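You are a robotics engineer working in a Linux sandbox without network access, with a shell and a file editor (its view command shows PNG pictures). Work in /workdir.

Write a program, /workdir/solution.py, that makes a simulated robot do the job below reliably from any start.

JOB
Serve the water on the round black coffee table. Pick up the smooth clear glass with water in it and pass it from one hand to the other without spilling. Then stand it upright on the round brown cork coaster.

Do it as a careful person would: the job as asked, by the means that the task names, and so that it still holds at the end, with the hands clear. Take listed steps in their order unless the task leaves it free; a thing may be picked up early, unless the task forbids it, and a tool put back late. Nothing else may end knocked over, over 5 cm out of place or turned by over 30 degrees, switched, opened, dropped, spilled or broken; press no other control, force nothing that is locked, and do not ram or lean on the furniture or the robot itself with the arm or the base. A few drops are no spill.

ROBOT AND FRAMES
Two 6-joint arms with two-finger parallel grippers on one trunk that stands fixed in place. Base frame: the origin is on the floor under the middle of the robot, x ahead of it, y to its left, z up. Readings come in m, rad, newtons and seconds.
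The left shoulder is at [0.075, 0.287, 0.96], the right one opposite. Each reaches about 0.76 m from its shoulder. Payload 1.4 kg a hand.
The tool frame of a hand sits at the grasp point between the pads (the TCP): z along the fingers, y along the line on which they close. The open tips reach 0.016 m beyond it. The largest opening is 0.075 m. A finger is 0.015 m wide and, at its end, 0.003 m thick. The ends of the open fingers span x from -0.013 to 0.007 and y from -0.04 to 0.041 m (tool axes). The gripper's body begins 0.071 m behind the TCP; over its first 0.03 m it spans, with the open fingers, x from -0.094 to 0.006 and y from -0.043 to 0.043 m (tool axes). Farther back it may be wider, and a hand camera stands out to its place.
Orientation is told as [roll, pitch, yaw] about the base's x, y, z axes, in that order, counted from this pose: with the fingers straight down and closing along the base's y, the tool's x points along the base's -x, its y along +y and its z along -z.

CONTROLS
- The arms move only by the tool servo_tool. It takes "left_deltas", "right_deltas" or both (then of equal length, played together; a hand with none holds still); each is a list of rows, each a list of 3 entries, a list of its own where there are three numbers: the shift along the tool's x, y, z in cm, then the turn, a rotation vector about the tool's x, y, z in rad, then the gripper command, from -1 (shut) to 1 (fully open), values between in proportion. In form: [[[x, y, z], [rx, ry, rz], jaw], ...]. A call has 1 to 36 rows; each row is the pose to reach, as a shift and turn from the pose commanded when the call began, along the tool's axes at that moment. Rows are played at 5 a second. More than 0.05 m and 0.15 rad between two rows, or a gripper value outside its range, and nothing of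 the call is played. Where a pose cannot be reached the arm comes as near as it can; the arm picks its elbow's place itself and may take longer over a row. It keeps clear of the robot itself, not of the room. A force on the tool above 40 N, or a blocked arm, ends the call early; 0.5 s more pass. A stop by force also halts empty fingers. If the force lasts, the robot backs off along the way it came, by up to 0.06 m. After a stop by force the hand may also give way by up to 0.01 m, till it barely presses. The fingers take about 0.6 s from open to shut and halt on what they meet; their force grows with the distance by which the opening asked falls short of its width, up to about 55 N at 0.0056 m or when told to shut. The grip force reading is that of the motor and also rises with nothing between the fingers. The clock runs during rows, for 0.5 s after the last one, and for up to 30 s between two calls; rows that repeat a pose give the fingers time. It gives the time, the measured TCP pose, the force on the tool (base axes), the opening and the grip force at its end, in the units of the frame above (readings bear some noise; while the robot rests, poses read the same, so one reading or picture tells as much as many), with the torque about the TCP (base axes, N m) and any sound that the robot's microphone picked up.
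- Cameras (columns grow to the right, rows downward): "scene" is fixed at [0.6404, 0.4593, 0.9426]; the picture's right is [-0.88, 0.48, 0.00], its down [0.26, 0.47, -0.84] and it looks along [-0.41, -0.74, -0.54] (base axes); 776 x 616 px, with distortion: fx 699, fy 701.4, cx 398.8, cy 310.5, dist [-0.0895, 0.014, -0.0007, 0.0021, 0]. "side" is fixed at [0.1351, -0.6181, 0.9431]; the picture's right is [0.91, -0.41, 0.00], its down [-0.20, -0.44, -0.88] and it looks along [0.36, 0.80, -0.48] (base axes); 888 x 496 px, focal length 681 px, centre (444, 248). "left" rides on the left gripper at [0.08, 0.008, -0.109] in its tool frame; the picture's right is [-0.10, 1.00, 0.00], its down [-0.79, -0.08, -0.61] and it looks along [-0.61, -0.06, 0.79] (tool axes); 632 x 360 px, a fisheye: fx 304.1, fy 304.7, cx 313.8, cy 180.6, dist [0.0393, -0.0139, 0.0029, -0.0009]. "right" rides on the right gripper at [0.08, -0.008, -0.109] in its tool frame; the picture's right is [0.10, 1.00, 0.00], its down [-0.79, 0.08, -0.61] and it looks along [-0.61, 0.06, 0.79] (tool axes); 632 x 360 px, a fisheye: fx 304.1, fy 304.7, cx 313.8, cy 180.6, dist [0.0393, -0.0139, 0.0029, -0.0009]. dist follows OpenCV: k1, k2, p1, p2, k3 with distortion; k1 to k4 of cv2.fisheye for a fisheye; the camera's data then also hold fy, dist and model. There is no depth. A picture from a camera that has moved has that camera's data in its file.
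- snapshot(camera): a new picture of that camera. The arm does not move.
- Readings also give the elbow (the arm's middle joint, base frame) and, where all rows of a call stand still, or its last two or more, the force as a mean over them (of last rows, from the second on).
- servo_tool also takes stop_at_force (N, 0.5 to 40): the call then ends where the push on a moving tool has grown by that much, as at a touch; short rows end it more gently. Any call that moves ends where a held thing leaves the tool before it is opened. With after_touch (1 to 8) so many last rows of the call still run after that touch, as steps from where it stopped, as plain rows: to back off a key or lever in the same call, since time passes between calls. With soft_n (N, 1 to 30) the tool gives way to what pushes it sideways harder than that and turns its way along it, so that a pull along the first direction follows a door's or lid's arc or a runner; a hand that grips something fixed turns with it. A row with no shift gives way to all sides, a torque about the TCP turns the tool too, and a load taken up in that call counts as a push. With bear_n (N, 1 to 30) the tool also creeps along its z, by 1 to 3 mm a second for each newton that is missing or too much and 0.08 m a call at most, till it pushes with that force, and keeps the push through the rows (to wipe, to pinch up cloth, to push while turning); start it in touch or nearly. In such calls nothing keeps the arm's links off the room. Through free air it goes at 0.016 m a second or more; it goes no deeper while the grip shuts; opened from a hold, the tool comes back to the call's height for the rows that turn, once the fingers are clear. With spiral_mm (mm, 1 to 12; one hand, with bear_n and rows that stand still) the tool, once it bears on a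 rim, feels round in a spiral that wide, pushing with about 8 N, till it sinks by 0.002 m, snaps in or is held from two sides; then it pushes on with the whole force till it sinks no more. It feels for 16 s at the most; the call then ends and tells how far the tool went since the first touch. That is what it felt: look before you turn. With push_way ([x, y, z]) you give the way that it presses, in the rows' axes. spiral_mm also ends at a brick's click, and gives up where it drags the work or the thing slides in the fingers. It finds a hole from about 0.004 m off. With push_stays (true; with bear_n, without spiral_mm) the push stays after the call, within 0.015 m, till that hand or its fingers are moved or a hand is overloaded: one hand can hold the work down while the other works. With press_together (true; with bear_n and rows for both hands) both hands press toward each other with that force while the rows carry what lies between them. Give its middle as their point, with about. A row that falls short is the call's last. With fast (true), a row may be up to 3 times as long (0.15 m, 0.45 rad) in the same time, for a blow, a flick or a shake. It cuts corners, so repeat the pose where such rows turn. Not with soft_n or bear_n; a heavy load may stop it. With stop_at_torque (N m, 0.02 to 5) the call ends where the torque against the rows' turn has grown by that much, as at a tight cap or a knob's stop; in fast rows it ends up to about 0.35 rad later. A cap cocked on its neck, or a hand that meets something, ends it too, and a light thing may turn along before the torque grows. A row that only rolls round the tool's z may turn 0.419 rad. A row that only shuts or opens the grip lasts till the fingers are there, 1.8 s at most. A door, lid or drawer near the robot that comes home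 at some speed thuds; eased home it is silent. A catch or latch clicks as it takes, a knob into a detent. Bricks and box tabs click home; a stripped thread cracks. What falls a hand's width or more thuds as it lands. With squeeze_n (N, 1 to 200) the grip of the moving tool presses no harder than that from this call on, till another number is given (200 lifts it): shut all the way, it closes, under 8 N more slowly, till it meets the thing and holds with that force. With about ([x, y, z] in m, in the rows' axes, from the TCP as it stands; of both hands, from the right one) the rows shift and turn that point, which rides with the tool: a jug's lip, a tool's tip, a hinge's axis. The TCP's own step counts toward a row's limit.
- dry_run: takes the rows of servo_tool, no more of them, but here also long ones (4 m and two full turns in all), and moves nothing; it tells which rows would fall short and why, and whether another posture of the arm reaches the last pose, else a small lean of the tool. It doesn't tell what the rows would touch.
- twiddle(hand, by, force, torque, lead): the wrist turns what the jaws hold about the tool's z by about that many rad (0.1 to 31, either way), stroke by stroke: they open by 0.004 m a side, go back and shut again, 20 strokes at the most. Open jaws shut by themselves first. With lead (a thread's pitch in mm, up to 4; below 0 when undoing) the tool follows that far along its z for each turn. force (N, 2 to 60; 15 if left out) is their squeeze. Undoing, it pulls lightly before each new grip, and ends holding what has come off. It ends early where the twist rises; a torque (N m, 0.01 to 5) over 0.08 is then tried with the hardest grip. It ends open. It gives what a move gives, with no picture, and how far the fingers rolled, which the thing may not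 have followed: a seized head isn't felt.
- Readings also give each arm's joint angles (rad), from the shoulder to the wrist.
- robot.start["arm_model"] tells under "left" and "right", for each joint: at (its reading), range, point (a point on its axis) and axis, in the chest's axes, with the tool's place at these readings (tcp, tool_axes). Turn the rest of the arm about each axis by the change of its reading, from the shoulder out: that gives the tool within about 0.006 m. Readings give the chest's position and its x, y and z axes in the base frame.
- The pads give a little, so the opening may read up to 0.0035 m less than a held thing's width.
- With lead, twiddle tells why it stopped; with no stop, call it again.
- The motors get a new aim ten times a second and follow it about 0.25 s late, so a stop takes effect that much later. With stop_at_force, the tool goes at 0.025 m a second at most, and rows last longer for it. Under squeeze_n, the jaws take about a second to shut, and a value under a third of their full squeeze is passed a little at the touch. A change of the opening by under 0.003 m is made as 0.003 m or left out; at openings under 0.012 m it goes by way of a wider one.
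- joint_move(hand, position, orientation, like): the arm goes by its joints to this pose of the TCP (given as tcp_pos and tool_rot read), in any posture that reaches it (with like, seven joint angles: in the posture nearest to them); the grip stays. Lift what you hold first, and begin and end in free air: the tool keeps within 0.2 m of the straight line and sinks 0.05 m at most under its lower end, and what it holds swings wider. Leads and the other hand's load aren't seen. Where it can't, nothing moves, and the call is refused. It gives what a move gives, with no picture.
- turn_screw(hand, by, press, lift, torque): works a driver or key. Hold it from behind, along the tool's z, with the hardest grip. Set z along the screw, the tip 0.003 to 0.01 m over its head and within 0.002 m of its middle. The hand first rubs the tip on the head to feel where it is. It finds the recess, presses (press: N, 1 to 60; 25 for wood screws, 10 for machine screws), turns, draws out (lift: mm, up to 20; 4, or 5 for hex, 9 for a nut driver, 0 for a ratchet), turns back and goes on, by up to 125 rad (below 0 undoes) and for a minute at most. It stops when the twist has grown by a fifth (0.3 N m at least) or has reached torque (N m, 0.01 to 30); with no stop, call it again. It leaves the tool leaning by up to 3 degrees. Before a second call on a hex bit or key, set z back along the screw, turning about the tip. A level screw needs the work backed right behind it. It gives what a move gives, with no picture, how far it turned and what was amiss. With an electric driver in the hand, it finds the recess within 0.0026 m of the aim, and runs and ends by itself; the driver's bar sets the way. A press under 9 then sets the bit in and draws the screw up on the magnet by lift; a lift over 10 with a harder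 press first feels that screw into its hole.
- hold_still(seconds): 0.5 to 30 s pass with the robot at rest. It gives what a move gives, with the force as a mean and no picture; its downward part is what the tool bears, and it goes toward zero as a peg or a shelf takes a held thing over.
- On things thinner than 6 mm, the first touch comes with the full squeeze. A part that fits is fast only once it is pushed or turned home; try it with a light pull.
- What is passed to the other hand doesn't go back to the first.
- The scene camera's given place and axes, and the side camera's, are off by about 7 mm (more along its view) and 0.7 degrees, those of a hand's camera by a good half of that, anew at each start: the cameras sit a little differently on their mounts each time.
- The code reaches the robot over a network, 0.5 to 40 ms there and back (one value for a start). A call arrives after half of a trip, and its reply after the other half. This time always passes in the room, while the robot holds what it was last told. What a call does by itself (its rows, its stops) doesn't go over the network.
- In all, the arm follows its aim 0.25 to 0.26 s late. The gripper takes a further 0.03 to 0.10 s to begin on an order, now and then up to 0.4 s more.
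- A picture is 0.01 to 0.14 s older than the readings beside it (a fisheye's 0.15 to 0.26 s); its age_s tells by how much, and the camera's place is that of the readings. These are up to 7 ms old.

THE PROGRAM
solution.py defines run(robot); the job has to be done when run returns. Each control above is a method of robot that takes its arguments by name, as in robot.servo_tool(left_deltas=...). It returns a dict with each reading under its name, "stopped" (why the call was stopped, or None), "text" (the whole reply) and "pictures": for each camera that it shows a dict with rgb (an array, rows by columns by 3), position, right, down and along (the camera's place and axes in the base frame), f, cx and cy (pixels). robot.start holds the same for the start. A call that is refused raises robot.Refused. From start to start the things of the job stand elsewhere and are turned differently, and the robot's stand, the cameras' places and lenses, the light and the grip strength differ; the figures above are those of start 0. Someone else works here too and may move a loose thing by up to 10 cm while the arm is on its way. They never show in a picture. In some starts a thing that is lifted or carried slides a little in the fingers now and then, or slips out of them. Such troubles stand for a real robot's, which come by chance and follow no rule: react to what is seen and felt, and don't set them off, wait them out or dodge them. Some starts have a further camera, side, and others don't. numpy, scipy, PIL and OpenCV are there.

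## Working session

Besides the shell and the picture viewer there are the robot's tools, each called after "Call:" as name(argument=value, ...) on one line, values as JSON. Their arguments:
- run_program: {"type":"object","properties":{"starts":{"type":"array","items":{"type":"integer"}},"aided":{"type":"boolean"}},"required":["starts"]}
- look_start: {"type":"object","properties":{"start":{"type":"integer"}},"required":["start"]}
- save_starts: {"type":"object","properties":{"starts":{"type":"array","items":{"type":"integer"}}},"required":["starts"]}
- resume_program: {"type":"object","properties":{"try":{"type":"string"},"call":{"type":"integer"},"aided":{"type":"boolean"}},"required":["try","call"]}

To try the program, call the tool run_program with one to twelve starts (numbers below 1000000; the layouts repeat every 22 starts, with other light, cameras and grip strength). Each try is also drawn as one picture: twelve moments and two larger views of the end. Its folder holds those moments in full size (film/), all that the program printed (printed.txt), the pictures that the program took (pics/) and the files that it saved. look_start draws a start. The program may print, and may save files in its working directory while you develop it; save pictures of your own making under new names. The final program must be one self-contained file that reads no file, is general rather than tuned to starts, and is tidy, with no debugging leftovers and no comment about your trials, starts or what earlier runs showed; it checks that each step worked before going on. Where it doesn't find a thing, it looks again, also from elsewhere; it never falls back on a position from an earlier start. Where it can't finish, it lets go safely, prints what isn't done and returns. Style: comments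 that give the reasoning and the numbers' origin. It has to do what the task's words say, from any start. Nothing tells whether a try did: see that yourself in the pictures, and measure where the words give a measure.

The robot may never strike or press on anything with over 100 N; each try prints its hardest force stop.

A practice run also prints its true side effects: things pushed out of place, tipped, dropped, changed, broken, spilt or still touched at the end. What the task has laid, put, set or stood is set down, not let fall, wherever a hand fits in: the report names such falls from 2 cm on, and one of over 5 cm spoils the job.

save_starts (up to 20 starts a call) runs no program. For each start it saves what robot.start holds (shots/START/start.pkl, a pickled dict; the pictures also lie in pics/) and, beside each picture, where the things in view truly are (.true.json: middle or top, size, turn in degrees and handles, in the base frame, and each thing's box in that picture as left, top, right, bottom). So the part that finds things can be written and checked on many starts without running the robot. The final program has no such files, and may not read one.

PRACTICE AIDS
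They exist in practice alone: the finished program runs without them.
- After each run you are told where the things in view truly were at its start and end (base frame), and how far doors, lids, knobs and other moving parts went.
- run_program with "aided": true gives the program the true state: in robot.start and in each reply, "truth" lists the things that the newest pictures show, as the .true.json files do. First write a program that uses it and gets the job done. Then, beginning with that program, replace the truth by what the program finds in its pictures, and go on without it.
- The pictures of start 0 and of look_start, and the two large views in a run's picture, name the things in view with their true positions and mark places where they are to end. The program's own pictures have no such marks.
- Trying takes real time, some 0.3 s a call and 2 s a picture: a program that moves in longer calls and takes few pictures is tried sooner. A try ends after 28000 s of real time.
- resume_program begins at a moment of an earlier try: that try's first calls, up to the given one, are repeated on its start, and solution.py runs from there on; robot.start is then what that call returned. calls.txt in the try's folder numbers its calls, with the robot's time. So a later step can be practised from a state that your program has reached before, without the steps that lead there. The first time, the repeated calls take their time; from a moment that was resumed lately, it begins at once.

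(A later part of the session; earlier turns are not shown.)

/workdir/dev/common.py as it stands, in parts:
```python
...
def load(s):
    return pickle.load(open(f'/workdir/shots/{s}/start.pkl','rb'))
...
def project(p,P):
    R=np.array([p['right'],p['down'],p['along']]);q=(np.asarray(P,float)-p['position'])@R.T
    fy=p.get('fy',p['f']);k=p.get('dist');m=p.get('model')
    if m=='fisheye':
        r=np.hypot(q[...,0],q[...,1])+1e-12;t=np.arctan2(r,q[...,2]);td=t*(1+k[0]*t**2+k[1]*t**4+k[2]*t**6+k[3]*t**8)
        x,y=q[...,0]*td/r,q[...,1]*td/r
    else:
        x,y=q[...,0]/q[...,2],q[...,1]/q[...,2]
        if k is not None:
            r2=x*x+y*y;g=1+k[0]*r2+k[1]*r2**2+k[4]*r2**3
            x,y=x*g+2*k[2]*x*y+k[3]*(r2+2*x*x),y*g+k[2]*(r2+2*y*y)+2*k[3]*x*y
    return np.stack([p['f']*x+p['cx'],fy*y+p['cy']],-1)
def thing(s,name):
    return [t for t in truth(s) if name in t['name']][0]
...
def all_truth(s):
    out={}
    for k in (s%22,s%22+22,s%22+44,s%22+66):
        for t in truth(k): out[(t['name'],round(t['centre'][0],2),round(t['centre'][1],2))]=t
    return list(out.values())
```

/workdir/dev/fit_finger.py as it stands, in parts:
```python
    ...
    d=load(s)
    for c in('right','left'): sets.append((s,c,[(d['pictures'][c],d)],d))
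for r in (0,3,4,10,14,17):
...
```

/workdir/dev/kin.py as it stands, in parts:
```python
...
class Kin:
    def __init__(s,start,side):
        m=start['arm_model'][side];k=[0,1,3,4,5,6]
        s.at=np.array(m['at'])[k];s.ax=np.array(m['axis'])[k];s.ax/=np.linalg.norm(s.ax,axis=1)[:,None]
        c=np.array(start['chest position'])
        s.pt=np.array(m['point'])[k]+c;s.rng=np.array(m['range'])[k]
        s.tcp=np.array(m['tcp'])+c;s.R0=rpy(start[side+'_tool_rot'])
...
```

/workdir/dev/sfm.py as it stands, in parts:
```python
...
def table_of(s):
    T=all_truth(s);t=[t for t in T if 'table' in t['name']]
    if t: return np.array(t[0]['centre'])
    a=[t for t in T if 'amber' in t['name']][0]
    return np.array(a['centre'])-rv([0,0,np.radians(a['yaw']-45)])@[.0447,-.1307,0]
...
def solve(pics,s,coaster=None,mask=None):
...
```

```bash
cd /workdir/dev; cat > p1_base.py <<'EOF'
"""Serve a glass of water: pick it up, pass it to the other hand, stand it on the coaster."""

import itertools

import cv2
import numpy as np
from scipy.spatial.transform import Rotation

TABLE_TOP, TABLE_RADIUS = 0.425, 0.2525
COASTER_TOP, COASTER_RADIUS = 0.431, 0.05
GLASS_HEIGHT, RIM_RADIUS = 0.118, 0.035
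SIDES = ("left", "right")
UP = np.array([0.0, 0.0, 1.0])
FINGERS_DOWN = np.diag([-1.0, 1.0, -1.0])
JOINTS = [0, 1, 3, 4, 5, 6]
MAX_OPENING = 0.075


def unit(vectors):
    return vectors / (np.linalg.norm(vectors, axis=-1, keepdims=True) + 1e-12)


def turn(rotvec):
    return Rotation.from_rotvec(rotvec).as_matrix()


def rotvec(matrix):
    return Rotation.from_matrix(matrix).as_rotvec()


def level(heading):
    return np.array([np.cos(heading), np.sin(heading), 0.0])


def bearing(vector):
    return np.arctan2(vector[1], vector[0])


def at_height(point, z):
    return np.array([point[0], point[1], z])


def tool_axes(heading, lean):
    return turn(heading * UP) @ turn([0.0, -lean, 0.0]) @ FINGERS_DOWN


def read_pose(reading, side):
    axes = Rotation.from_euler("xyz", reading[f"{side}_tool_rot"]).as_matrix() @ FINGERS_DOWN
    return np.array(reading[f"{side}_tcp_pos"]), axes


def read_joints(reading, side):
    return np.array(reading[f"{side}_joint angles"])[JOINTS]


class Linkage:
    def __init__(self, start, side):
        model = start["arm_model"][side]
        chest = np.array(start["chest position"])
        self.home = np.array(model["at"])[JOINTS]
        self.axes = unit(np.array(model["axis"])[JOINTS])
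        self.points = np.array(model["point"])[JOINTS] + chest
        self.low, self.high = np.array(model["range"])[JOINTS].T
        self.tcp = np.array(model["tcp"]) + chest
        self.tool = read_pose(start, side)[1]

    def forward(self, joints):
        """TCP, tool axes and the Jacobian (shift of the TCP, then turn) at these joint angles."""
        rotation, shift, axes, points = np.eye(3), np.zeros(3), [], []
        for axis, point, step in zip(self.axes, self.points, turn(self.axes * (joints - self.home)[:, None])):
            axes.append(rotation @ axis)
            points.append(rotation @ point + shift)
            shift = shift + rotation @ (point - step @ point)
            rotation = rotation @ step
        tcp, axes = rotation @ self.tcp + shift, np.array(axes)
        return tcp, rotation @ self.tool, np.c_[np.cross(axes, tcp - np.array(points)), axes].T

    def inverse(self, tcp, axes, joints=None):
        """Joint angles for a pose, or None if it is out of reach."""
        joints = self.home if joints is None else joints
        weight = np.repeat([1.0, 0.2], 3)
        for _ in range(25):
            here, here_axes, jacobian = self.forward(joints)
            error = weight * np.r_[tcp - here, rotvec(axes @ here_axes.T)]
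            if np.linalg.norm(error) < 2e-4:
                return joints
            jacobian = jacobian * weight[:, None]
            step = np.linalg.solve(jacobian.T @ jacobian + 1e-4 * np.eye(6), jacobian.T @ error)
            joints = np.clip(joints + step * min(1.0, 0.4 / np.abs(step).max()), self.low, self.high)
        return None


def given_pose(data):
    axes = np.array([data["right"], data["down"], data["along"]]).T
    return np.array(data["position"], float), Rotation.from_matrix(axes).as_matrix()


class Camera:
    """Where a camera truly is. `error` holds shift and turn on the mount, then the joints' offsets."""

    def __init__(self, start, name):
        self.name = name
        self.position, self.axes = given_pose(start["pictures"][name])
        self.linkage = Linkage(start, name) if name in SIDES else None
        if self.linkage:
            tcp, tool = read_pose(start, name)
            self.position, self.axes = tool.T @ (self.position - tcp), tool.T @ self.axes
            self.spread = np.repeat([0.004, 0.006, 0.04], [3, 3, 6])
        else:
            self.spread = np.repeat([0.008, 0.012], 3)
        self.error = np.zeros_like(self.spread)

    def mount(self):
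        return self.position + self.error[:3], turn(self.error[3:6]) @ self.axes


class View:
    def __init__(self, camera, data, reading):
        self.camera, self.data = camera, data
        self.rgb = data["rgb"].astype(np.float32)
        self.play = np.zeros(6)
        if camera.linkage:
            self.joints = read_joints(reading, camera.name)
            self.opening = reading[f"{camera.name}_gripper_width"]
        self.update()

    def update(self):
        """Work out the pose, and how it shifts and turns with each of the camera's errors."""
        self.position, self.axes = self.camera.mount()
        self.jacobian = np.eye(6)
        if self.camera.linkage:
            self.tcp, self.tool, arm = self.camera.linkage.forward(self.joints + self.camera.error[6:] + self.play)
            self.position, self.axes = self.tcp + self.tool @ self.position, self.tool @ self.axes
            self.tcp_jacobian = arm[:3].copy()
            arm[:3] += np.cross(arm[3:].T, self.position - self.tcp).T
            self.jacobian = np.c_[np.kron(np.eye(2), self.tool), arm]

    def project(self, points):
        data = self.data
        x, y, z = np.moveaxis((points - self.position) @ self.axes, -1, 0)
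        k = data.get("dist", np.zeros(5))
        if data.get("model") == "fisheye":
            across = np.hypot(x, y) + 1e-12
            angle = np.minimum(np.arctan2(across, z), 1.6)
            scale = angle * np.polyval([*k[::-1], 1.0], angle ** 2) / across
            x, y = x * scale, y * scale
        else:
            z = np.maximum(z, 0.7 * np.hypot(x, y) + 1e-6)
            x, y = x / z, y / z
            r2 = x * x + y * y
            scale = np.polyval([k[4], k[1], k[0], 1.0], r2)
            x, y = (x * scale + 2 * k[2] * x * y + k[3] * (r2 + 2 * x * x),
                    y * scale + 2 * k[3] * x * y + k[2] * (r2 + 2 * y * y))
        return np.stack([data["f"] * x + data["cx"], data.get("fy", data["f"]) * y + data["cy"]], -1)

    def inside(self, pixels):
        return ((pixels > 1) & (pixels < np.array(self.rgb.shape[1::-1]) - 2)).all(-1)


def sample(image, pixels):
    pixels = pixels.astype(np.float32)
    return cv2.remap(image, pixels[..., 0], pixels[..., 1], cv2.INTER_LINEAR, borderMode=cv2.BORDER_REPLICATE)


def pixel_normals(view, points, along, outward):
    pixels = view.project(points)
    tangent = unit(view.project(points + 1e-4 * along) - pixels)
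    normals = tangent[..., ::-1] * [1, -1]
    sign = np.sign(np.sum((view.project(points + 1e-4 * outward) - pixels) * normals, -1, keepdims=True))
    return pixels, normals * sign


def spokes(count):
    angles = np.linspace(0, 2 * np.pi, count, endpoint=False)
    return np.c_[np.cos(angles), np.sin(angles), np.zeros(count)]


FINGER_EDGES = np.array([
    [(6.2, 20.9, -45.0), (5.7, 7.7, -12.3), (0, 1, 0)],
    [(5.7, 7.7, -12.3), (5.3, 3.0, 15.8), (0, 1, 0)],
    [(-7.6, 0.4, 16.2), (-39.6, 1.5, -22.8), (0, -1, 0)]]) / 1000


def finger_outline(opening):
    share = np.linspace(0.1, 0.9, 10)[:, None, None]
    first, last, outward = np.moveaxis(FINGER_EDGES, 1, 0)
    one = np.array(np.broadcast_arrays(first + share * (last - first) + [0, opening / 2, 0],
                                       unit(last - first), unit(outward))).reshape(3, -1, 3)
    return np.concatenate([one, one * [1, -1, 1]], axis=1)


def finger_edges(views):
    view = views[0]
    image = cv2.GaussianBlur(np.log(np.mean([v.rgb[..., 0] for v in views], 0) + 8), (0, 0), 0.7)
    local, along, outward = finger_outline(view.opening)
    points = view.tcp + local @ view.tool.T
    normals = pixel_normals(view, points, along @ view.tool.T, outward @ view.tool.T)[1]
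    shifts = np.array(list(itertools.product(np.arange(-0.015, 0.0151, 0.001), repeat=3))) - view.camera.error[:3]
    pixels = view.project(points - (shifts @ view.tool.T)[:, None])
    step = sample(image, pixels + 1.5 * normals) - sample(image, pixels - 1.5 * normals)
    pixels = pixels[np.tanh(step / 0.3).mean(1).argmax()]
    offsets = np.arange(-3, 3.01, 0.1)
    line = pixels[:, None] + offsets[:, None] * normals[:, None]
    image = np.exp(image)
    step = sample(image, line + normals[:, None]) - sample(image, line - normals[:, None])
    good = step.max(1) > 8
    return local[good], (pixels + offsets[step.argmax(1), None] * normals)[good], normals[good]


def disc_edges(view, centre, radius, bright, reach):
    out = spokes(40 if bright else 120)
    points = centre + radius * out
    facing = np.sum((view.position - points) * out, 1) > 0
    if bright:
        points[facing, 2] -= 0.003
    pixels, normals = pixel_normals(view, points, np.cross(UP, out), -out if bright else out)
    offsets = np.arange(-reach - 4, reach + 4.01, 0.2)
    line = pixels[:, None] + offsets[:, None] * normals[:, None]
    colour = sample(view.rgb, line)
    red = colour[..., 0]
    dark, light = red[:, :-40], colour[:, 40:]
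    fits = ((dark < 0.5 * light[..., 0]) & (light[..., 0] > 1.25 * light[..., 2]) & (light[..., 0] > 60)
            & view.inside(line[:, :-40]) & view.inside(line[:, 40:]))
    step = (red[:, 25:-15] - red[:, 15:-25]) * fits
    offsets = offsets[20:-20]
    best = (step * (1 - 0.5 * (offsets / reach) ** 2 * (reach > 4))).argmax(1)
    good = (step.max(1) > 20) & (bright | ~facing)
    return points[good] - centre, (pixels + offsets[best, None] * normals)[good], normals[good]


def edge_rows(view, points, seen, normals):
    """How far (px) the seen edges lie from the points, and how the points' picture moves with them."""
    pixels = view.project(points)
    slope = np.sum((view.project(points + 1e-5 * np.eye(3)[:, None]) - pixels) * normals, -1).T / 1e-5
    return np.sum((seen - pixels) * normals, 1), slope, np.c_[-slope, np.cross(slope, points - view.position)]


def calibrate(views, discs, reaches):
    cameras = list({view.camera.name: view.camera for view in views}.values())
    unknowns = [c.error for c in cameras] + [v.play for v in views] + [centre for centre, _, _ in discs]
    ends = np.cumsum([len(u) for u in unknowns])
    columns = {id(u): slice(end - len(u), end) for u, end in zip(unknowns, ends)}
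    fingers = []
    for camera in cameras:
        if camera.linkage:
            own = [v for v in views if v.camera is camera]
            fingers.append((own[0], *finger_edges(own)))

    for reach in reaches:
        edges = [(view, centre, *disc_edges(view, centre, radius, bright, reach))
                 for view in views for centre, radius, bright in discs]
        for tolerance in (reach, reach / 2, reach / 4):
            rows, sides = [], []

            def add(miss, weight, *parts):
                row = np.zeros((len(miss), ends[-1]))
                for unknown, slope in parts:
                    row[:, columns[id(unknown)]] = slope
                rows.append((row.T * weight).T)
                sides.append(miss * weight)

            for view, centre, offsets, seen, normals in edges:
                miss, slope, twist = edge_rows(view, centre + offsets, seen, normals)
                parts = [(centre, slope), (view.camera.error, twist @ view.jacobian)]
                if view.camera.linkage:
                    parts.append((view.play, twist @ view.jacobian[:, 6:]))
                add(miss, 1 / max(1.0, tolerance) / (1 + (miss / tolerance) ** 2), *parts)
            for view, local, seen, normals in fingers:
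                miss, _, twist = edge_rows(view, view.tcp + local @ view.tool.T, seen, normals)
                add(miss, 1 / (1 + (miss / tolerance) ** 2),
                    (view.camera.error, twist @ view.jacobian * np.repeat([1, 0], 6)))
                add(-view.tcp_jacobian @ view.camera.error[6:], 1 / 0.005,
                    (view.camera.error, np.c_[np.zeros((3, 6)), view.tcp_jacobian]))
            for camera in cameras:
                add(-camera.error, 1 / camera.spread, (camera.error, np.eye(len(camera.error))))
            for view in views:
                add(-view.play, 1 / 0.002, (view.play, np.eye(6)))
            for centre, _, _ in discs:
                add(np.zeros(1), 1e6, (centre, UP))
            step = np.linalg.lstsq(np.concatenate(rows), np.concatenate(sides), rcond=None)[0]
            for unknown in unknowns:
                unknown += step[columns[id(unknown)]]
            for view in views:
                view.update()
    return np.reshape([np.sum(np.abs(edge_rows(view, centre + offsets, seen, normals)[0]) < 1.2)
                       for view, centre, offsets, seen, normals in edges], (len(views), -1))


def plane_grid(centre, half, cell):
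    steps = np.arange(-half, half + cell / 2, cell)
    return centre + np.stack([*np.meshgrid(steps, steps), np.zeros((len(steps),) * 2)], -1)


def ring_kernels(radius, width):
    steps = np.arange(-int(radius + 3 * width), int(radius + 3 * width) + 1)
    x, y = np.meshgrid(steps, steps)
    ring = np.exp(-0.5 * ((np.hypot(x, y) - radius) / width) ** 2)
    return (ring / ring.sum()).astype(np.float32), np.arctan2(y, x).astype(np.float32)


def disc_votes(view, grid, radius, blur):
    cell = grid[0, 1, 0] - grid[0, 0, 0]
    pixels = view.project(grid)
    warmth = np.clip(cv2.GaussianBlur(view.rgb[..., 0] - view.rgb[..., 2], (0, 0), 1.0), 15, 55) / 40
    image = cv2.GaussianBlur(sample(warmth, pixels), (0, 0), blur / cell)
    down, right = np.gradient(image) * view.inside(pixels) * np.float32(2.5 * blur / cell)
    ring, angle = ring_kernels(radius / cell, 0.7)
    return -cv2.filter2D(right, -1, ring * np.cos(angle), borderType=cv2.BORDER_CONSTANT) - cv2.filter2D(down, -1, ring * np.sin(angle), borderType=cv2.BORDER_CONSTANT)


def peak(grid, votes):
    index = np.unravel_index(votes.argmax(), votes.shape)
    return grid[index].copy(), votes[index]


def find_table(views):
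    grid = plane_grid(np.array([0.55, 0.0, TABLE_TOP]), 0.7, 0.008)
    return peak(grid, -np.mean([disc_votes(view, grid, TABLE_RADIUS, 0.016) for view in views], 0))


def find_coaster(views, table, blur):
    grid = plane_grid(at_height(table, COASTER_TOP), TABLE_RADIUS + 0.02, 0.003)
    votes = np.mean([disc_votes(view, grid, COASTER_RADIUS, blur) for view in views], 0)
    return peak(grid, votes * (np.linalg.norm(grid - table, axis=-1) < TABLE_RADIUS - 0.02))
EOF
cat > t_cal.py <<'EOF'
import time,sys
from common import *;from sfm import table_of
from p1_base import *
np.set_printoptions(formatter={'float':'{:5.1f}'.format},linewidth=190)
tags=sys.argv[1].split(',');ALL=[]
for r in (0,3,4,10,14,17):
    L=pickle.load(open(f'../runs/005_start{r}/log.pkl','rb'));o=pickle.load(open(f'../runs/005_start{r}/sfm.pkl','rb'));st=L[0][1]
    cams={c:Camera(st,c) for c in st['pictures']};t0=time.time()
    V0=[View(cams[c],p,st) for c,p in st['pictures'].items()]
    T,sc=find_table(V0);T0=T.copy()
    V=[View(cams[c],p,d) for t,d in L for c,p in d['pictures'].items() if t in tags and c in SIDES]+[v for v in V0 if v.camera.name=='scene']
    calibrate(V,[(T,TABLE_RADIUS,False)],(40,20))
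    C,s2=find_coaster(V,T,.009)
    n=calibrate(V,[(T,TABLE_RADIUS,False),(C,COASTER_RADIUS,True)],(16,8,4,3))
    print(r,'%.1fs %.2f %.2f'%(time.time()-t0,sc,s2),1000*(T0-table_of(r))[:2],1000*(T-table_of(r))[:2],1000*(C-thing(r,'coaster')['centre'])[:2],n.T.tolist())
    for c in SIDES:
        E=[]
        for v in o:
            if v['cam']==c and v['tag'] in('4','5','6','7','9','10') and np.trace(v['cov'][:3,:3])**.5<.0025:
                t,R,_=cams[c].linkage.forward(v['q']+cams[c].error[6:]);p,A=cams[c].mount()
                E.append(np.r_[1000*(t-(v['C']-v['R']@A.T@p)),np.degrees(rotvec(R@A@v['R'].T))])
        print('   ',c[0],np.degrees(cams[c].error[6:]),cams[c].error[:3]*1000,'tcp err',np.mean(E,0),np.std(E,0));ALL+=E
print(np.mean(ALL,0),np.std(ALL,0))
EOF
python3 t_cal.py 0,2,12,10
```

```text
0 1.7s 0.34 0.80 [ -8.0  -1.0] [  2.0  -3.1] [  2.1  -2.5] [[51, 56, 51, 56, 33, 53, 33, 52, 32], [38, 40, 40, 36, 32, 40, 26, 40, 28]]
    l [  1.0  -1.5   2.1  -2.9   2.4   3.6] [  5.0   2.7  -4.7] tcp err [  2.9  -1.4  -0.1  -0.1  -0.1  -0.4] [  1.0   0.9   0.5   0.1   0.1   0.1]
    r [ -0.5   0.2  -0.6   1.0   1.0   1.9] [  1.5   2.6   4.7] tcp err [  0.2  -2.7   0.1  -0.0  -0.3  -0.7] [  1.2   2.2   1.0   0.2   0.2   0.1]
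3 1.6s 0.54 0.81 [  3.7  -1.7] [ -3.5  -0.4] [ -3.5   0.2] [[44, 49, 41, 63, 41, 51, 38, 60, 30], [39, 40, 40, 33, 30, 40, 27, 39, 39]]
    l [ -0.2  -0.2   0.4   0.4   0.1  -1.6] [ -1.1   2.9  -0.7] tcp err [ -2.6   1.4   0.7  -0.0  -0.2   0.1] [  0.6   0.4   0.8   0.1   0.1   0.2]
    r [  0.1   0.1  -0.2   1.1   1.0  -2.5] [ -1.4   1.3  -3.4] tcp err [ -3.4  -2.1   0.7   0.1  -0.1  -0.3] [  0.4   2.0   1.0   0.0   0.1   0.1]
4 1.5s 0.38 0.81 [  1.0  -2.0] [ -1.1  -1.8] [ -1.0   0.1] [[37, 57, 36, 61, 46, 50, 35, 51, 42], [35, 40, 40, 34, 39, 40, 24, 34, 40]]
    l [  0.6  -0.1  -0.0  -0.0   1.2  -2.1] [  5.2   1.1  -5.8] tcp err [  0.1  -1.1   0.0   0.0  -0.2  -0.4] [  0.7   1.2   0.6   0.2   0.1   0.2]
    r [ -0.9   0.8  -1.3   3.1  -0.5   1.2] [  2.1   1.0  -8.7] tcp err [ -4.6  -4.6   1.7  -0.1  -0.5  -0.9] [  1.4   6.1   1.9   0.2   0.1   0.1]
10 1.9s 0.43 0.71 [-12.0  -1.0] [  7.2  -0.5] [  6.5  -0.3] [[49, 58, 35, 57, 32, 48, 30, 52, 30], [37, 36, 40, 35, 26, 40, 24, 31, 40]]
    l [  0.2  -1.7   2.2  -4.4   0.3  -1.8] [ -7.5  -1.3   7.4] tcp err [  7.4  -1.0  -0.4  -0.0  -0.1   0.1] [  1.4   1.7   0.3   0.2   0.1   0.1]
    r [  0.4  -0.8   0.7  -1.9   1.9   0.3] [  3.5   2.8  -0.7] tcp err [  8.3   1.2   0.3  -0.1  -0.1   0.3] [  0.5   1.8   0.9   0.1   0.1   0.2]
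14 1.9s 0.37 0.81 [ -1.0   6.0] [ -5.4   1.3] [ -6.6  -0.5] [[38, 47, 37, 60, 38, 51, 34, 48, 39], [33, 40, 39, 29, 27, 40, 28, 33, 34]]
    l [ -1.8   0.4  -0.3   3.0  -2.5   0.3] [  6.2   2.0  -1.4] tcp err [ -7.8   0.3  -1.5  -0.4  -0.3   1.1] [  1.7   2.0   0.3   0.1   0.1   0.2]
    r [  0.8  -0.4   0.4   0.3   1.8  -1.9] [ -1.3   0.0  -3.7] tcp err [ -3.3   0.5   1.8  -0.3  -0.3   0.7] [  0.7   1.7   1.2   0.2   0.2   0.1]
17 1.8s 0.43 0.81 [  4.0  -2.0] [ -3.1   3.2] [ -3.0   3.0] [[61, 56, 42, 51, 32, 54, 30, 57, 47], [36, 33, 40, 39, 27, 40, 38, 31, 35]]
    l [ -1.4  -0.1   0.3   2.0  -0.2   3.3] [ -3.1  -2.5  -0.5] tcp err [ -2.7   3.0  -0.4  -0.3  -0.1   1.5] [  2.2   2.5   1.2   0.2   0.1   0.2]
    r [ -0.1  -0.1   0.1   0.5  -0.5  -2.0] [  6.8  -7.2  -7.2] tcp err [  1.1   0.7   2.1  -0.1  -0.2   0.6] [  1.2   3.2   1.6   0.2   0.1   0.2]
[ -0.7  -0.6   0.5  -0.1  -0.2   0.1] [  4.5   3.3   1.5   0.2   0.2   0.7]
```

```bash
cd /workdir/dev; cat > p2_rims.py <<'EOF'


def rim_votes(view, grid, radius):
    """For each cell of a level grid: how much of a thin ring of this radius shows round it, and how much is in view."""
    cell = grid[0, 1, 0] - grid[0, 0, 0]
    pixels = view.project(grid)
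    image = cv2.GaussianBlur(np.log(view.rgb[..., 1] + view.rgb[..., 2] + 20), (0, 0), 0.7)
    image = cv2.GaussianBlur(sample(image, pixels), (0, 0), 0.7)
    down, right = np.gradient(image)
    (dd, dr), rr = np.gradient(down), np.gradient(right, axis=1)
    across, diagonal = dd - rr, -2 * dr
    seen = view.inside(pixels).astype(np.float32)
    weight = seen * (dd + rr < 0) / (np.hypot(across, diagonal) + 0.015)
    ring, angle = ring_kernels(radius / cell, 0.6)
    def spread(image, kernel):
        return cv2.filter2D(image, -1, kernel, borderType=cv2.BORDER_CONSTANT)
    return spread(across * weight, ring * np.cos(2 * angle)) + spread(diagonal * weight, ring * np.sin(2 * angle)), spread(seen, ring)


def find_rims(views, centre, half, radius, count):
    grid = plane_grid(centre, half, 0.0015)
    votes, seen = np.sum([rim_votes(view, grid, radius) for view in views], 0)
    votes /= np.maximum(seen, 0.6 * len(views))
    found = []
    for _ in range(count):
        found.append(peak(grid, votes))
        votes[np.linalg.norm(grid - found[-1][0], axis=-1) < 0.05] = 0
    return found
EOF
cat p1_base.py p2_rims.py > lib.py; cat > t_rim.py <<'EOF'
import time,sys
from common import *;from sfm import table_of
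from lib import *
np.set_printoptions(formatter={'float':'{:5.1f}'.format},linewidth=190)
tags=sys.argv[1].split(',');ALL=[]
for r in (0,3,4,10,14,17):
    L=pickle.load(open(f'../runs/005_start{r}/log.pkl','rb'));st=L[0][1]
    cams={c:Camera(st,c) for c in st['pictures']}
    V0=[View(cams[c],p,st) for c,p in st['pictures'].items()]
    T,sc=find_table(V0);T0=T.copy()
    V=[View(cams[c],p,d) for t,d in L for c,p in d['pictures'].items() if t in tags]
    calibrate(V,[(T,TABLE_RADIUS,False)],(40,20))
    C,s2=find_coaster(V,T,.009)
    n=calibrate(V,[(T,TABLE_RADIUS,False),(C,COASTER_RADIUS,True)],(16,8,4,3));t0=time.time()
    off=C-thing(r,'coaster')['centre'];TT=all_truth(r)
    for h,rad in ((.117,.035),(.121,.044),(.077,.0315)):
        out=''
        for p,s in find_rims(V,at_height(T,.425+h),.29,rad,4):
            t=min(TT,key=lambda t:np.linalg.norm((p-off-t['centre'])[:2]));out+=' | %.2f %-6s %3.0f'%(s,t['name'][5:11],1000*np.linalg.norm((p-off-t['centre'])[:2]))
        print(r,h,out,'%.1f'%(time.time()-t0))
    if r<5:
      for t in TT:
        if 'used' in t['name']:
          S=[(round(float(find_rims(V,at_height(t['centre']+off,t['foot_top_z'][1]+dz),.06,rad,1)[0][1]),2),round(float(dz),4),round(float(rad),4)) for dz in np.arange(-.006,.005,.002) for rad in t['size'][1]/2+np.arange(-.005,.001,.001)]
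          print('     ',t['name'],sorted(S)[-3:])
EOF
python3 t_rim.py 0,2,12,10
```

```text
0 0.117  | 0.63 clear    2 | 0.17 amber    8 | 0.12 er      77 | 0.11 smoked   7 0.4
0 0.121  | 0.45 amber    2 | 0.20 smoked   5 | 0.13 clear   13 | 0.08 clear  139 1.1
0 0.077  | 0.47 paper    2 | 0.44 paper    3 | 0.12 amber   14 | 0.11 paper   67 1.5
      used clear glass [(0.59, -0.002, 0.035), (0.59, 0.0, 0.034), (0.59, 0.0, 0.035)]
      used paper cup [(0.52, -0.002, 0.0325), (0.54, 0.002, 0.0325), (0.6, 0.0, 0.0325)]
      used amber glass [(0.4, 0.0, 0.045), (0.41, 0.0, 0.043), (0.43, 0.0, 0.044)]
      used smoked glass [(0.2, 0.002, 0.045), (0.21, 0.0, 0.044), (0.21, 0.002, 0.044)]
      used paper cup [(0.44, 0.0, 0.0315), (0.47, -0.002, 0.0325), (0.49, 0.0, 0.0325)]
3 0.117  | 0.60 clear    1 | 0.15 amber    8 | 0.12 er      81 | 0.11 smoked   4 0.6
3 0.121  | 0.32 amber    2 | 0.14 smoked   4 | 0.11 clear   14 | 0.08 amber   84 1.1
3 0.077  | 0.46 paper    1 | 0.43 paper    1 | 0.14 amber   16 | 0.12 paper   65 1.5
      used clear glass [(0.53, -0.002, 0.035), (0.55, 0.0, 0.034), (0.56, 0.0, 0.035)]
      used amber glass [(0.31, 0.0, 0.045), (0.34, 0.0, 0.043), (0.36, 0.0, 0.044)]
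      used paper cup [(0.49, -0.002, 0.0325), (0.49, 0.002, 0.0325), (0.58, 0.0, 0.0325)]
      used smoked glass [(0.15, 0.004, 0.045), (0.16, 0.002, 0.044), (0.17, 0.002, 0.045)]
      used paper cup [(0.49, -0.002, 0.0325), (0.5, 0.002, 0.0325), (0.56, 0.0, 0.0325)]
4 0.117  | 0.56 clear    2 | 0.12 smoked   5 | 0.11 amber   10 | 0.10 er      80 0.5
4 0.121  | 0.38 amber    3 | 0.23 smoked   6 | 0.16 clear    8 | 0.09 amber  255 1.1
4 0.077  | 0.46 paper    2 | 0.41 paper    4 | 0.13 amber   15 | 0.12 smoked   5 1.5
      used clear glass [(0.5, 0.0, 0.036), (0.55, 0.0, 0.034), (0.56, 0.0, 0.035)]
      used amber glass [(0.34, -0.002, 0.044), (0.36, 0.0, 0.043), (0.38, 0.0, 0.044)]
      used paper cup [(0.53, -0.002, 0.0325), (0.53, 0.002, 0.0325), (0.6, 0.0, 0.0325)]
      used paper cup [(0.44, -0.002, 0.0325), (0.44, 0.002, 0.0325), (0.48, 0.0, 0.0325)]
      used smoked glass [(0.25, 0.0, 0.045), (0.26, 0.002, 0.044), (0.26, 0.002, 0.045)]
10 0.117  | 0.58 clear    0 | 0.16 amber    6 | 0.13 smoked   6 | 0.11 clear   68 0.6
10 0.121  | 0.38 amber    2 | 0.19 smoked   4 | 0.13 clear    9 | 0.07 amber  132 1.4
10 0.077  | 0.46 paper    2 | 0.45 paper    2 | 0.12 amber   16 | 0.10 clear   39 1.9
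14 0.117  | 0.50 clear    2 | 0.14 amber    8 | 0.13  coffe  54 | 0.12 smoked   5 0.6
14 0.121  | 0.33 amber    5 | 0.22 smoked   5 | 0.12 clear    9 | 0.09 er     268 1.3
14 0.077  | 0.46 paper    5 | 0.46 paper    3 | 0.13 paper   65 | 0.13 amber   11 1.8
17 0.117  | 0.58 clear    2 | 0.15 amber    7 | 0.12 er      82 | 0.11 smoked   8 0.5
17 0.121  | 0.40 amber    1 | 0.14 clear   11 | 0.14 smoked   3 | 0.07 paper   54 1.1
17 0.077  | 0.45 paper    2 | 0.42 paper    2 | 0.15 amber   14 | 0.13 smoked  11 1.6
```

```bash
cd /workdir/dev; python3 - <<'EOF'
s=open('p1_base.py').read()
a=s.index('    def forward(self, joints):');b=s.index('def given_pose')
s=s[:a]+'''    def forward(self, joints):
        """TCP, tool axes and Jacobian (shift of the TCP, then turn) for one or many sets of joint angles."""
        rotation, shift, axes, points = np.eye(3) + 0 * joints[..., :1, None], 0.0, [], []
        for axis, point, angle in zip(self.axes, self.points, np.moveaxis(joints - self.home, -1, 0)):
            axes.append(rotation @ axis)
            points.append(rotation @ point + shift)
            rotation = rotation @ turn(angle[..., None] * axis)
            shift = points[-1] - rotation @ point
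        tcp = rotation @ self.tcp + shift
        jacobian = np.concatenate([np.cross(axes, tcp - np.array(points)), axes], -1)
        return tcp, rotation @ self.tool, np.moveaxis(jacobian, 0, -1)

    def inverse(self, tcp, axes):
        """Joint angles for one or many poses, and by how much (rad) they keep off the joints' ends (-1: out of reach)."""
        joints = np.broadcast_to(self.home, np.shape(tcp)[:-1] + (6,))
        weight = np.repeat([1.0, 0.2], 3)[:, None]
        for _ in range(25):
            here, here_axes, jacobian = self.forward(joints)
            error = weight * np.concatenate([tcp - here, rotvec(axes @ here_axes.mT)], -1)[..., None]
            if np.abs(error).max() < 2e-5:
                break
            jacobian = weight * jacobian
            step = np.linalg.solve(jacobian.mT @ jacobian + 1e-4 * np.eye(6), jacobian.mT @ error)[..., 0]
            step /= np.maximum(1.0, np.abs(step).max(-1, keepdims=True) / 0.4)
            joints = np.clip(joints + step, self.low, self.high)
        room = np.minimum(joints - self.low, self.high - joints).min(-1)
        return joints, np.where(np.abs(error).max((-1, -2)) < 5e-4, room, -1.0)


'''+s[b:]
s=s.replace('''def tool_axes(heading, lean):
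    return turn(heading * UP) @ turn([0.0, -lean, 0.0]) @ FINGERS_DOWN''','''def tool_axes(heading, lean):
    return turn(np.multiply.outer(heading, UP)) @ turn(np.multiply.outer(lean, [0, -1, 0])) @ FINGERS_DOWN''')
s=s.replace("return np.array([np.cos(heading), np.sin(heading), 0.0])","return np.stack([np.cos(heading), np.sin(heading), 0.0 * heading], -1)")
open('p1_base.py','w').write(s)
EOF
cat p1_base.py p2_rims.py > lib.py; python3 -c "
from common import *;from lib import *
d=load(0);K={s:Linkage(d,s) for s in SIDES}
D=np.radians(np.arange(-100,101,10))
def row(m): return ''.join('.' if v<0 else str(min(9,int(v*20))) for v in m)
print(K['right'].inverse(np.array([.5,-.3,.54]),tool_axes(0.,1.)))
for r in np.arange(.22,.70,.04):
    print('%.2f'%r,*[row(K['right'].inverse(np.tile([.06+r,-.3,z],(len(D),1)),tool_axes(D,np.radians(th)))[1]) for th,z in((50,.535),(55,.535),(60,.535),(65,.535),(60,.6))],sep='   ')
D=np.radians(np.arange(40,141,10))
for z in (.57,.62,.68):
  for x in np.arange(.28,.6,.05):
    print(z,'%.2f'%x,*[row(np.minimum(K['right'].inverse([x,y,z]+s*.033*level(D-np.pi/2),tool_axes(D,1.03))[1],K['left'].inverse([x,y,z]-s*.033*level(D-np.pi/2),tool_axes(D-np.pi,1.03))[1])) for s in (1,) for y in (-.2,-.1,0,.1,.2)],sep='   ')
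"
```

```text
(array([ 5.40568416e-04,  1.57693528e+00,  1.89339616e+00, -1.32747567e+00,
        1.57150024e+00, -9.67722482e-04]), array(0.20841433))
0.22   ..16992.......29961..   ...3991.......1993...   ...1781.......1871...   ....481.......184....   ...1791.......1971...
0.26   ..38994.......49983..   ..16992.......29961..   ...4991.......1994...   ...1880.......0881...   ...4991.......1994...
0.30   .0499962.....2699940.   ..38994.......49983..   ..07992.......29970..   ...4880.......0884...   ..07993.......39970..
0.34   .1699995200025999961.   ..499972.....279994..   ..299940.....049992..   ..07892.......29870..   ..299950.....059992..
0.38   .2799998543458999972.   .0599995210125999950.   ..3999720...0279993..   ..188940.....049881..   ..3999730...0379993..
0.42   .2799999876789999972.   .1699998543458999961.   ..59999531113599995..   ..3889730...0379883..   ..59999631113699995..
0.46   .2799999999999999972.   ..68999997778999986..   ..48999864446899984..   ..17888632123688871..   .0699999654569999960.
0.50   ...789999999999987...   ...689999999999986...   ...578888777888875...   ...477776545677774...   ..69999998789999996..
0.54   ....5789999999875....   ....5788888888875....   ....5677777777765....   ....4666666666664....   ...799999999999997...
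0.58   .....35677777653.....   .....35667776653.....   .....35566666553.....   .....24555555542.....   ....6999999999996....
0.62   ........34443........   .......1344431.......   .......2344432.......   .......1233321.......   .....47899999874.....
0.66   .....................   .....................   .....................   .....................   .......2566652.......
0.57   0.28   ..29961....   ...056443..   ...142....0   ..1584.....   .....590...
0.57   0.33   .069971....   ..0599761..   .025873100.   ..06993....   ....0675...
0.57   0.38   ..57872....   .15999950..   .16999743..   ...599830..   ....063....
0.57   0.43   ...2672....   ..799994...   ..599997...   ...4986....   ....0......
0.57   0.48   .....22....   ...5896....   ...8985....   ...374.....   ...........
0.57   0.53   ...........   .....5.....   ....6......   ...........   ...........
0.57   0.58   ...........   ...........   ...........   ...........   ...........
0.62   0.28   ..39961....   ...067553..   ...153....1   ..1685.....   .....591...
0.62   0.33   .179971....   ..1699871..   .135984101.   ..06994....   ....0696...
0.62   0.38   ..99972....   026999950..   .169998542.   ...599940..   ....078....
0.62   0.43   ...8972....   ..999994...   ..5999994..   ...49997...   ....06.....
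0.62   0.48   ....582....   ...9999....   ..49999....   ...399.....   ...........
0.62   0.53   ...........   ....89.....   ...698.....   ...26......   ...........
0.62   0.58   ...........   ...........   ...........   ...........   ...........
0.68   0.28   ..68961....   ...399773..   .0147520011   ..18960....   .....553...
0.68   0.33   .399971....   .03899971..   .358996323.   ..069971...   ....06960..
0.68   0.38   .899972....   148999950..   .179999762.   ...599963..   ....0799...
0.68   0.43   ..89972....   .5999994...   ..5999996..   ...49999...   ....077....
0.68   0.48   ....982....   ..799994...   ..499998...   ...3999....   ....1......
0.68   0.53   .....5.....   ....99.....   ...999.....   ...29......   ...........
0.68   0.58   ...........   ...........   ....9......   ...........   ...........
```

```bash
cd /workdir/dev; cat > wrap.py <<'EOF'


import pickle as _pickle, time as _time, traceback as _tb
_LOG = []
class _Robot:
    def __init__(s, r):
        s._r = r; s.start = r.start; s.Refused = r.Refused; _LOG.clear(); _LOG.append(('start', {}, r.start, ''))
    def __getattr__(s, name):
        def call(**kw):
            d = getattr(s._r, name)(**kw)
            _LOG.append((name, kw, d, '>'.join(f.name for f in _tb.extract_stack()[-8:-1])))
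            return d
        return call
def note(tag, **kw): _LOG.append(('note', kw, {}, tag))
_run = run
def run(robot):
    t = _time.process_time()
    try: _run(_Robot(robot))
    finally:
        _pickle.dump(_LOG, open('log.pkl', 'wb'))
        print('cpu %.0f' % (_time.process_time() - t))
EOF
cat > e4.py <<'EOF'

class Arm:
    def __init__(s,cam,start):
        s.cam=cam;s.side=cam.name;s.L=cam.linkage;s.q=read_joints(start,s.side);s.cmd=s.q.copy();s.aim=s.q.copy();s.jaw=1.
    def pose(s): return s.L.forward(s.q+s.cam.error[6:])[:2]
def run(robot):
    st=robot.start;cams={c:Camera(st,c) for c in st['pictures']};A={s:Arm(cams[s],st) for s in SIDES};last=[st]
    def play(paths):
        kw={}
        for s,Q in paths.items():
            a=A[s];p0,R0,_=a.L.forward(a.cmd);p,R,_=a.L.forward(Q);a.cmd=Q[-1]
            kw[s+'_deltas']=[[u.tolist(),v.tolist(),a.jaw] for u,v in zip(100*(p-p0)@R0,rotvec(R0.T@R))]
        d=last[0]=robot.servo_tool(**kw)
        for s in SIDES: A[s].q=read_joints(d,s)
        note('state',**{s:dict(cmd=A[s].cmd,aim=A[s].aim,err=cams[s].error.copy()) for s in SIDES})
        if d['stopped']: print('STOP',d['stopped'])
    def go(v=.03,**goals):
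        D={}
        for s,(p,R) in goals.items():
            a=A[s];p0,R0,_=a.L.forward(a.aim+a.cam.error[6:]);D[s]=(p0,R0,p-p0,rotvec(R@R0.T))
        n=min(34,2+int(1.5*max(max(np.linalg.norm(d[2]),np.linalg.norm(d[3])/4) for d in D.values())/v));t=np.minimum(1,np.arange(1,n+2)/n)[:,None];t=t*t*(3-2*t);paths={}
        for s,(p0,R0,dp,dr) in D.items():
            a=A[s];Q,m=a.L.inverse(p0+t*dp,turn(t*dr)@R0);Q=Q-a.cam.error[6:];paths[s]=Q+a.cmd-a.aim;a.aim=Q[-1]
            if m.min()<.05: print('reach',s,m.min())
        play(paths)
    def settle(*sides):
        for i in range(2): play({s:np.tile(A[s].cmd+A[s].aim-A[s].q,(2,1)) for s in sides})
    def snap(tag,*names):
        note(tag);return [View(cams[c],robot.snapshot(camera=c)['pictures'][c],last[0]) for c in names]
    def jaw(s,v):
        A[s].jaw=v;play({s:np.tile(A[s].cmd,(4,1))});print(s,'w',last[0][s+'_gripper_width'],[t['tilt'] for t in last[0]['truth'] if 'clear' in t['name']]);return last[0][s+'_gripper_width']
    T,_=find_table([View(cams[c],p,st) for c,p in st['pictures'].items()]);V=[];mid=bearing(T)
    for h,d,z,l in ((35,.22,.78,0),(80,.2,.73,15),(60,.2,.70,35),(25,.26,.67,30)):
        go(**{s:(at_height(T-d*level(mid+k*np.radians(h)),z),tool_axes(mid+k*np.radians(h),np.radians(l))) for s,k in (('left',-1),('right',1))})
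        V+=snap('survey',*SIDES)
    V+=snap('survey','scene')
    calibrate(V,[(T,TABLE_RADIUS,False)],(40,20));C,s2=find_coaster(V,T,.009)
    calibrate(V,[(T,TABLE_RADIUS,False),(C,COASTER_RADIUS,True)],(16,8,4,3))
    g,sc=find_rims(V,at_height(T,.543),.26,.0347,1)[0];note('found',g=g,C=C,T=T)
    th=np.radians(60);depth=(.002,.005,.008)[int(st['left_tcp_pos'][0]*1e4)%3];print('score %.2f depth'%sc,depth)
    def pinch(rim,h,up=0,back=0): return rim+.032*level(h-np.pi/2)+(up-depth)*UP-back*level(h),tool_axes(h,th)
    def head(s,p,k):
        v=p-A[s].L.points[0];return bearing(v)+k*np.interp(np.hypot(*v[:2]),[.3,.5,.6],[.95,.6,.3])
    h=head('right',g,1);H=np.array([.42,np.clip(C[1],-.06,.06),.60]);A['right'].jaw=A['left'].jaw=.1
    go(right=pinch(g,h,.07,.03),left=pinch(H,-np.pi/2,.08,.17));snap('far','right')
    go(.015,right=pinch(g,h,.035));settle('right');snap('hover','right')
    go(.008,right=pinch(g,h));settle('right');snap('down','right')
    if jaw('right',-1)<.002: return
    snap('shut','right')
    go(.01,right=pinch(g,h,.06));settle('right');snap('lift','right')
    go(.02,right=pinch(H,np.pi/2));settle('right')
    go(.02,left=pinch(H,-np.pi/2,.04,.05));settle('left');snap('lfar','left','right','scene')
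    go(.01,left=pinch(H,-np.pi/2,.035,.005));settle('left');snap('lhover','left')
    go(.008,left=pinch(H,-np.pi/2));settle('left');snap('ldown','left','right','scene')
    if jaw('left',-1)<.002: return
    snap('lshut','left','right')
    jaw('right',0);snap('ropen','left','right')
    go(.01,right=pinch(H,np.pi/2,.03,.02));go(right=pinch(H,np.pi/2,.08,.2));settle('left')
    h=head('left',C,-1);c=at_height(C,.549)
    go(.02,left=pinch(c,h,.03));settle('left');snap('over','left','scene')
    for z in (.01,.005,0,-.005,-.01,-.015): go(.004,left=pinch(c,h,z))
    snap('set','left');jaw('left',0);go(.01,left=pinch(c,h,.08,.01));snap('end','left','scene')
EOF
cat lib.py e4.py wrap.py > ../solution.py
```

```text
(no output)
```

Call:
run_program(starts=[0,2,3,5,6,8], aided=true)

```text
start 0: the program ran to its end; ended at 82 s after 74 calls; force stops 0; side effects: none; picture: runs/006_start0/film.png
truly, at the start (base frame, m): used clear glass middle [0.474, -0.224, 0.484], turned -46.0 degrees; coaster middle [0.468, -0.021, 0.428], turned 9.0 degrees; used paper cup middle [0.547, 0.083, 0.464], turned 10.0 degrees; used amber glass middle [0.591, -0.182, 0.486], turned 45.0 degrees; used smoked glass middle [0.681, 0.042, 0.486], turned 45.0 degrees; used paper cup middle [0.678, -0.06, 0.464], turned 165.0 degrees; round coffee table middle [0.546, -0.051, 0.212], turned 45.0 degrees
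truly, at the end (base frame, m): used clear glass middle [0.482, -0.033, 0.49], turned 3.0 degrees; coaster middle [0.469, -0.022, 0.428], turned 9.0 degrees; used paper cup middle [0.547, 0.083, 0.464], turned 10.0 degrees; used amber glass middle [0.591, -0.182, 0.486], turned 45.0 degrees; used paper cup middle [0.678, -0.06, 0.464], turned 165.0 degrees; used smoked glass middle [0.681, 0.042, 0.486], turned 45.0 degrees; round coffee table middle [0.546, -0.051, 0.212], turned 45.0 degrees
score 0.52 depth 0.002
right w 0.0067 [2]
left w 0.0072 [2]
right w 0.038 [2]
left w 0.0371 [0]
cpu 3

start 2: the program ran to its end; ended at 80 s after 74 calls; force stops 0; side effects: none; picture: runs/006_start2/film.png
truly, at the start (base frame, m): used clear glass middle [0.392, -0.107, 0.484], turned 39.0 degrees; coaster middle [0.374, 0.027, 0.428], turned 39.0 degrees; used paper cup middle [0.551, 0.088, 0.464], turned 10.0 degrees; used smoked glass middle [0.686, 0.046, 0.486], turned 45.0 degrees; used amber glass middle [0.595, -0.177, 0.486], turned 45.0 degrees; used paper cup middle [0.683, -0.056, 0.464], turned 165.0 degrees
truly, at the end (base frame, m): used clear glass middle [0.392, 0.012, 0.49], turned 73.0 degrees; coaster middle [0.375, 0.026, 0.428], turned 39.0 degrees; used amber glass middle [0.595, -0.177, 0.486], turned 45.0 degrees; used paper cup middle [0.551, 0.088, 0.464], turned 10.0 degrees; used paper cup middle [0.683, -0.056, 0.464], turned 165.0 degrees; used smoked glass middle [0.686, 0.046, 0.486], turned 45.0 degrees; round coffee table middle [0.55, -0.047, 0.212], turned 45.0 degrees
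score 0.50 depth 0.005
right w 0.009 [2]
left w 0.0065 [2]
right w 0.0376 [3]
left w 0.0371 [0]
cpu 3

start 3: the program ran to its end; ended at 52 s after 49 calls; force stops 0; side effects: used clear glass was let fall 3 cm into its place; picture: runs/006_start3/film.png
truly, at the start (base frame, m): used clear glass middle [0.485, -0.126, 0.484], turned 66.0 degrees; coaster middle [0.438, 0.057, 0.428], turned 126.0 degrees; used amber glass middle [0.635, -0.141, 0.486], turned 45.0 degrees; used paper cup middle [0.591, 0.124, 0.464], turned 10.0 degrees; used smoked glass middle [0.726, 0.082, 0.486], turned 45.0 degrees; used paper cup middle [0.723, -0.019, 0.464], turned 165.0 degrees
truly, at the end (base frame, m): used clear glass middle [0.497, -0.141, 0.484], turned 48.0 degrees; coaster middle [0.438, 0.057, 0.428], turned 126.0 degrees; used paper cup middle [0.591, 0.124, 0.464], turned 10.0 degrees; used amber glass middle [0.635, -0.141, 0.486], turned 45.0 degrees; used smoked glass middle [0.726, 0.082, 0.486], turned 45.0 degrees; used paper cup middle [0.723, -0.019, 0.464], turned 165.0 degrees; round coffee table middle [0.59, -0.011, 0.212], turned 45.0 degrees
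score 0.54 depth 0.002
right w 0.0069 [4]
STOP stopped in row 10 (right hand): the held thing left the tool; the commanded pose is now the measured one
left w 0.0 [0]
cpu 3

start 5: the program ran to its end; ended at 79 s after 74 calls; force stops 0; side effects: none; picture: runs/006_start5/film.png
truly, at the start (base frame, m): used clear glass middle [0.527, -0.155, 0.484], turned -103.0 degrees; coaster middle [0.395, -0.073, 0.428], turned 76.0 degrees; used paper cup middle [0.572, 0.038, 0.464], turned 10.0 degrees; used amber glass middle [0.616, -0.227, 0.486], turned 45.0 degrees; used smoked glass middle [0.707, -0.003, 0.486], turned 45.0 degrees; used paper cup middle [0.704, -0.105, 0.464], turned 165.0 degrees
truly, at the end (base frame, m): used clear glass middle [0.409, -0.087, 0.49], turned -64.0 degrees; coaster middle [0.397, -0.076, 0.428], turned 77.0 degrees; used amber glass middle [0.616, -0.227, 0.486], turned 45.0 degrees; used paper cup middle [0.572, 0.038, 0.464], turned 10.0 degrees; used paper cup middle [0.704, -0.105, 0.464], turned 165.0 degrees; used smoked glass middle [0.707, -0.003, 0.486], turned 45.0 degrees; round coffee table middle [0.571, -0.096, 0.212], turned 45.0 degrees
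reach left -1.0
score 0.59 depth 0.005
right w 0.0092 [1]
left w 0.0069 [4]
right w 0.0376 [8]
left w 0.0376 [0]
cpu 3

start 6: the program ran to its end; ended at 81 s after 74 calls; force stops 0; side effects: none; picture: runs/006_start6/film.png
truly, at the start (base frame, m): used clear glass middle [0.46, -0.198, 0.484], turned 93.0 degrees; coaster middle [0.488, -0.007, 0.428], turned 45.0 degrees; used paper cup middle [0.611, 0.033, 0.464], turned 10.0 degrees; used amber glass middle [0.655, -0.232, 0.486], turned 45.0 degrees; used smoked glass middle [0.746, -0.008, 0.486], turned 45.0 degrees
truly, at the end (base frame, m): used clear glass middle [0.512, -0.02, 0.49], turned 140.0 degrees; coaster middle [0.489, -0.008, 0.428], turned 45.0 degrees; used paper cup middle [0.611, 0.033, 0.464], turned 10.0 degrees; used amber glass middle [0.655, -0.232, 0.486], turned 45.0 degrees; used smoked glass middle [0.746, -0.008, 0.486], turned 45.0 degrees; used paper cup middle [0.743, -0.11, 0.464], turned 165.0 degrees; round coffee table middle [0.61, -0.101, 0.212], turned 45.0 degrees
reach left -1.0
score 0.52 depth 0.008
right w 0.0083 [2]
left w 0.0068 [1]
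right w 0.0372 [3]
left w 0.0376 [0]
cpu 3

start 8: the program ran to its end; ended at 85 s after 74 calls; force stops 0; side effects: none; picture: runs/006_start8/film.png
truly, at the start (base frame, m): used clear glass middle [0.442, -0.12, 0.484], turned -21.0 degrees; coaster middle [0.504, 0.052, 0.428], turned -45.0 degrees; used paper cup middle [0.569, 0.146, 0.464], turned 10.0 degrees; used amber glass middle [0.613, -0.119, 0.486], turned 45.0 degrees; used smoked glass middle [0.704, 0.104, 0.486], turned 45.0 degrees; used paper cup middle [0.701, 0.003, 0.464], turned 165.0 degrees
truly, at the end (base frame, m): used clear glass middle [0.527, 0.045, 0.49], turned 43.0 degrees; coaster middle [0.506, 0.05, 0.428], turned -45.0 degrees; used paper cup middle [0.569, 0.146, 0.464], turned 10.0 degrees; used amber glass middle [0.613, -0.119, 0.486], turned 45.0 degrees; used smoked glass middle [0.704, 0.104, 0.486], turned 45.0 degrees; used paper cup middle [0.701, 0.003, 0.464], turned 165.0 degrees; round coffee table middle [0.569, 0.011, 0.212], turned 45.0 degrees
score 0.56 depth 0.008
right w 0.0116 [2]
left w 0.0066 [4]
right w 0.0376 [6]
left w 0.0373 [0]
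cpu 3
```

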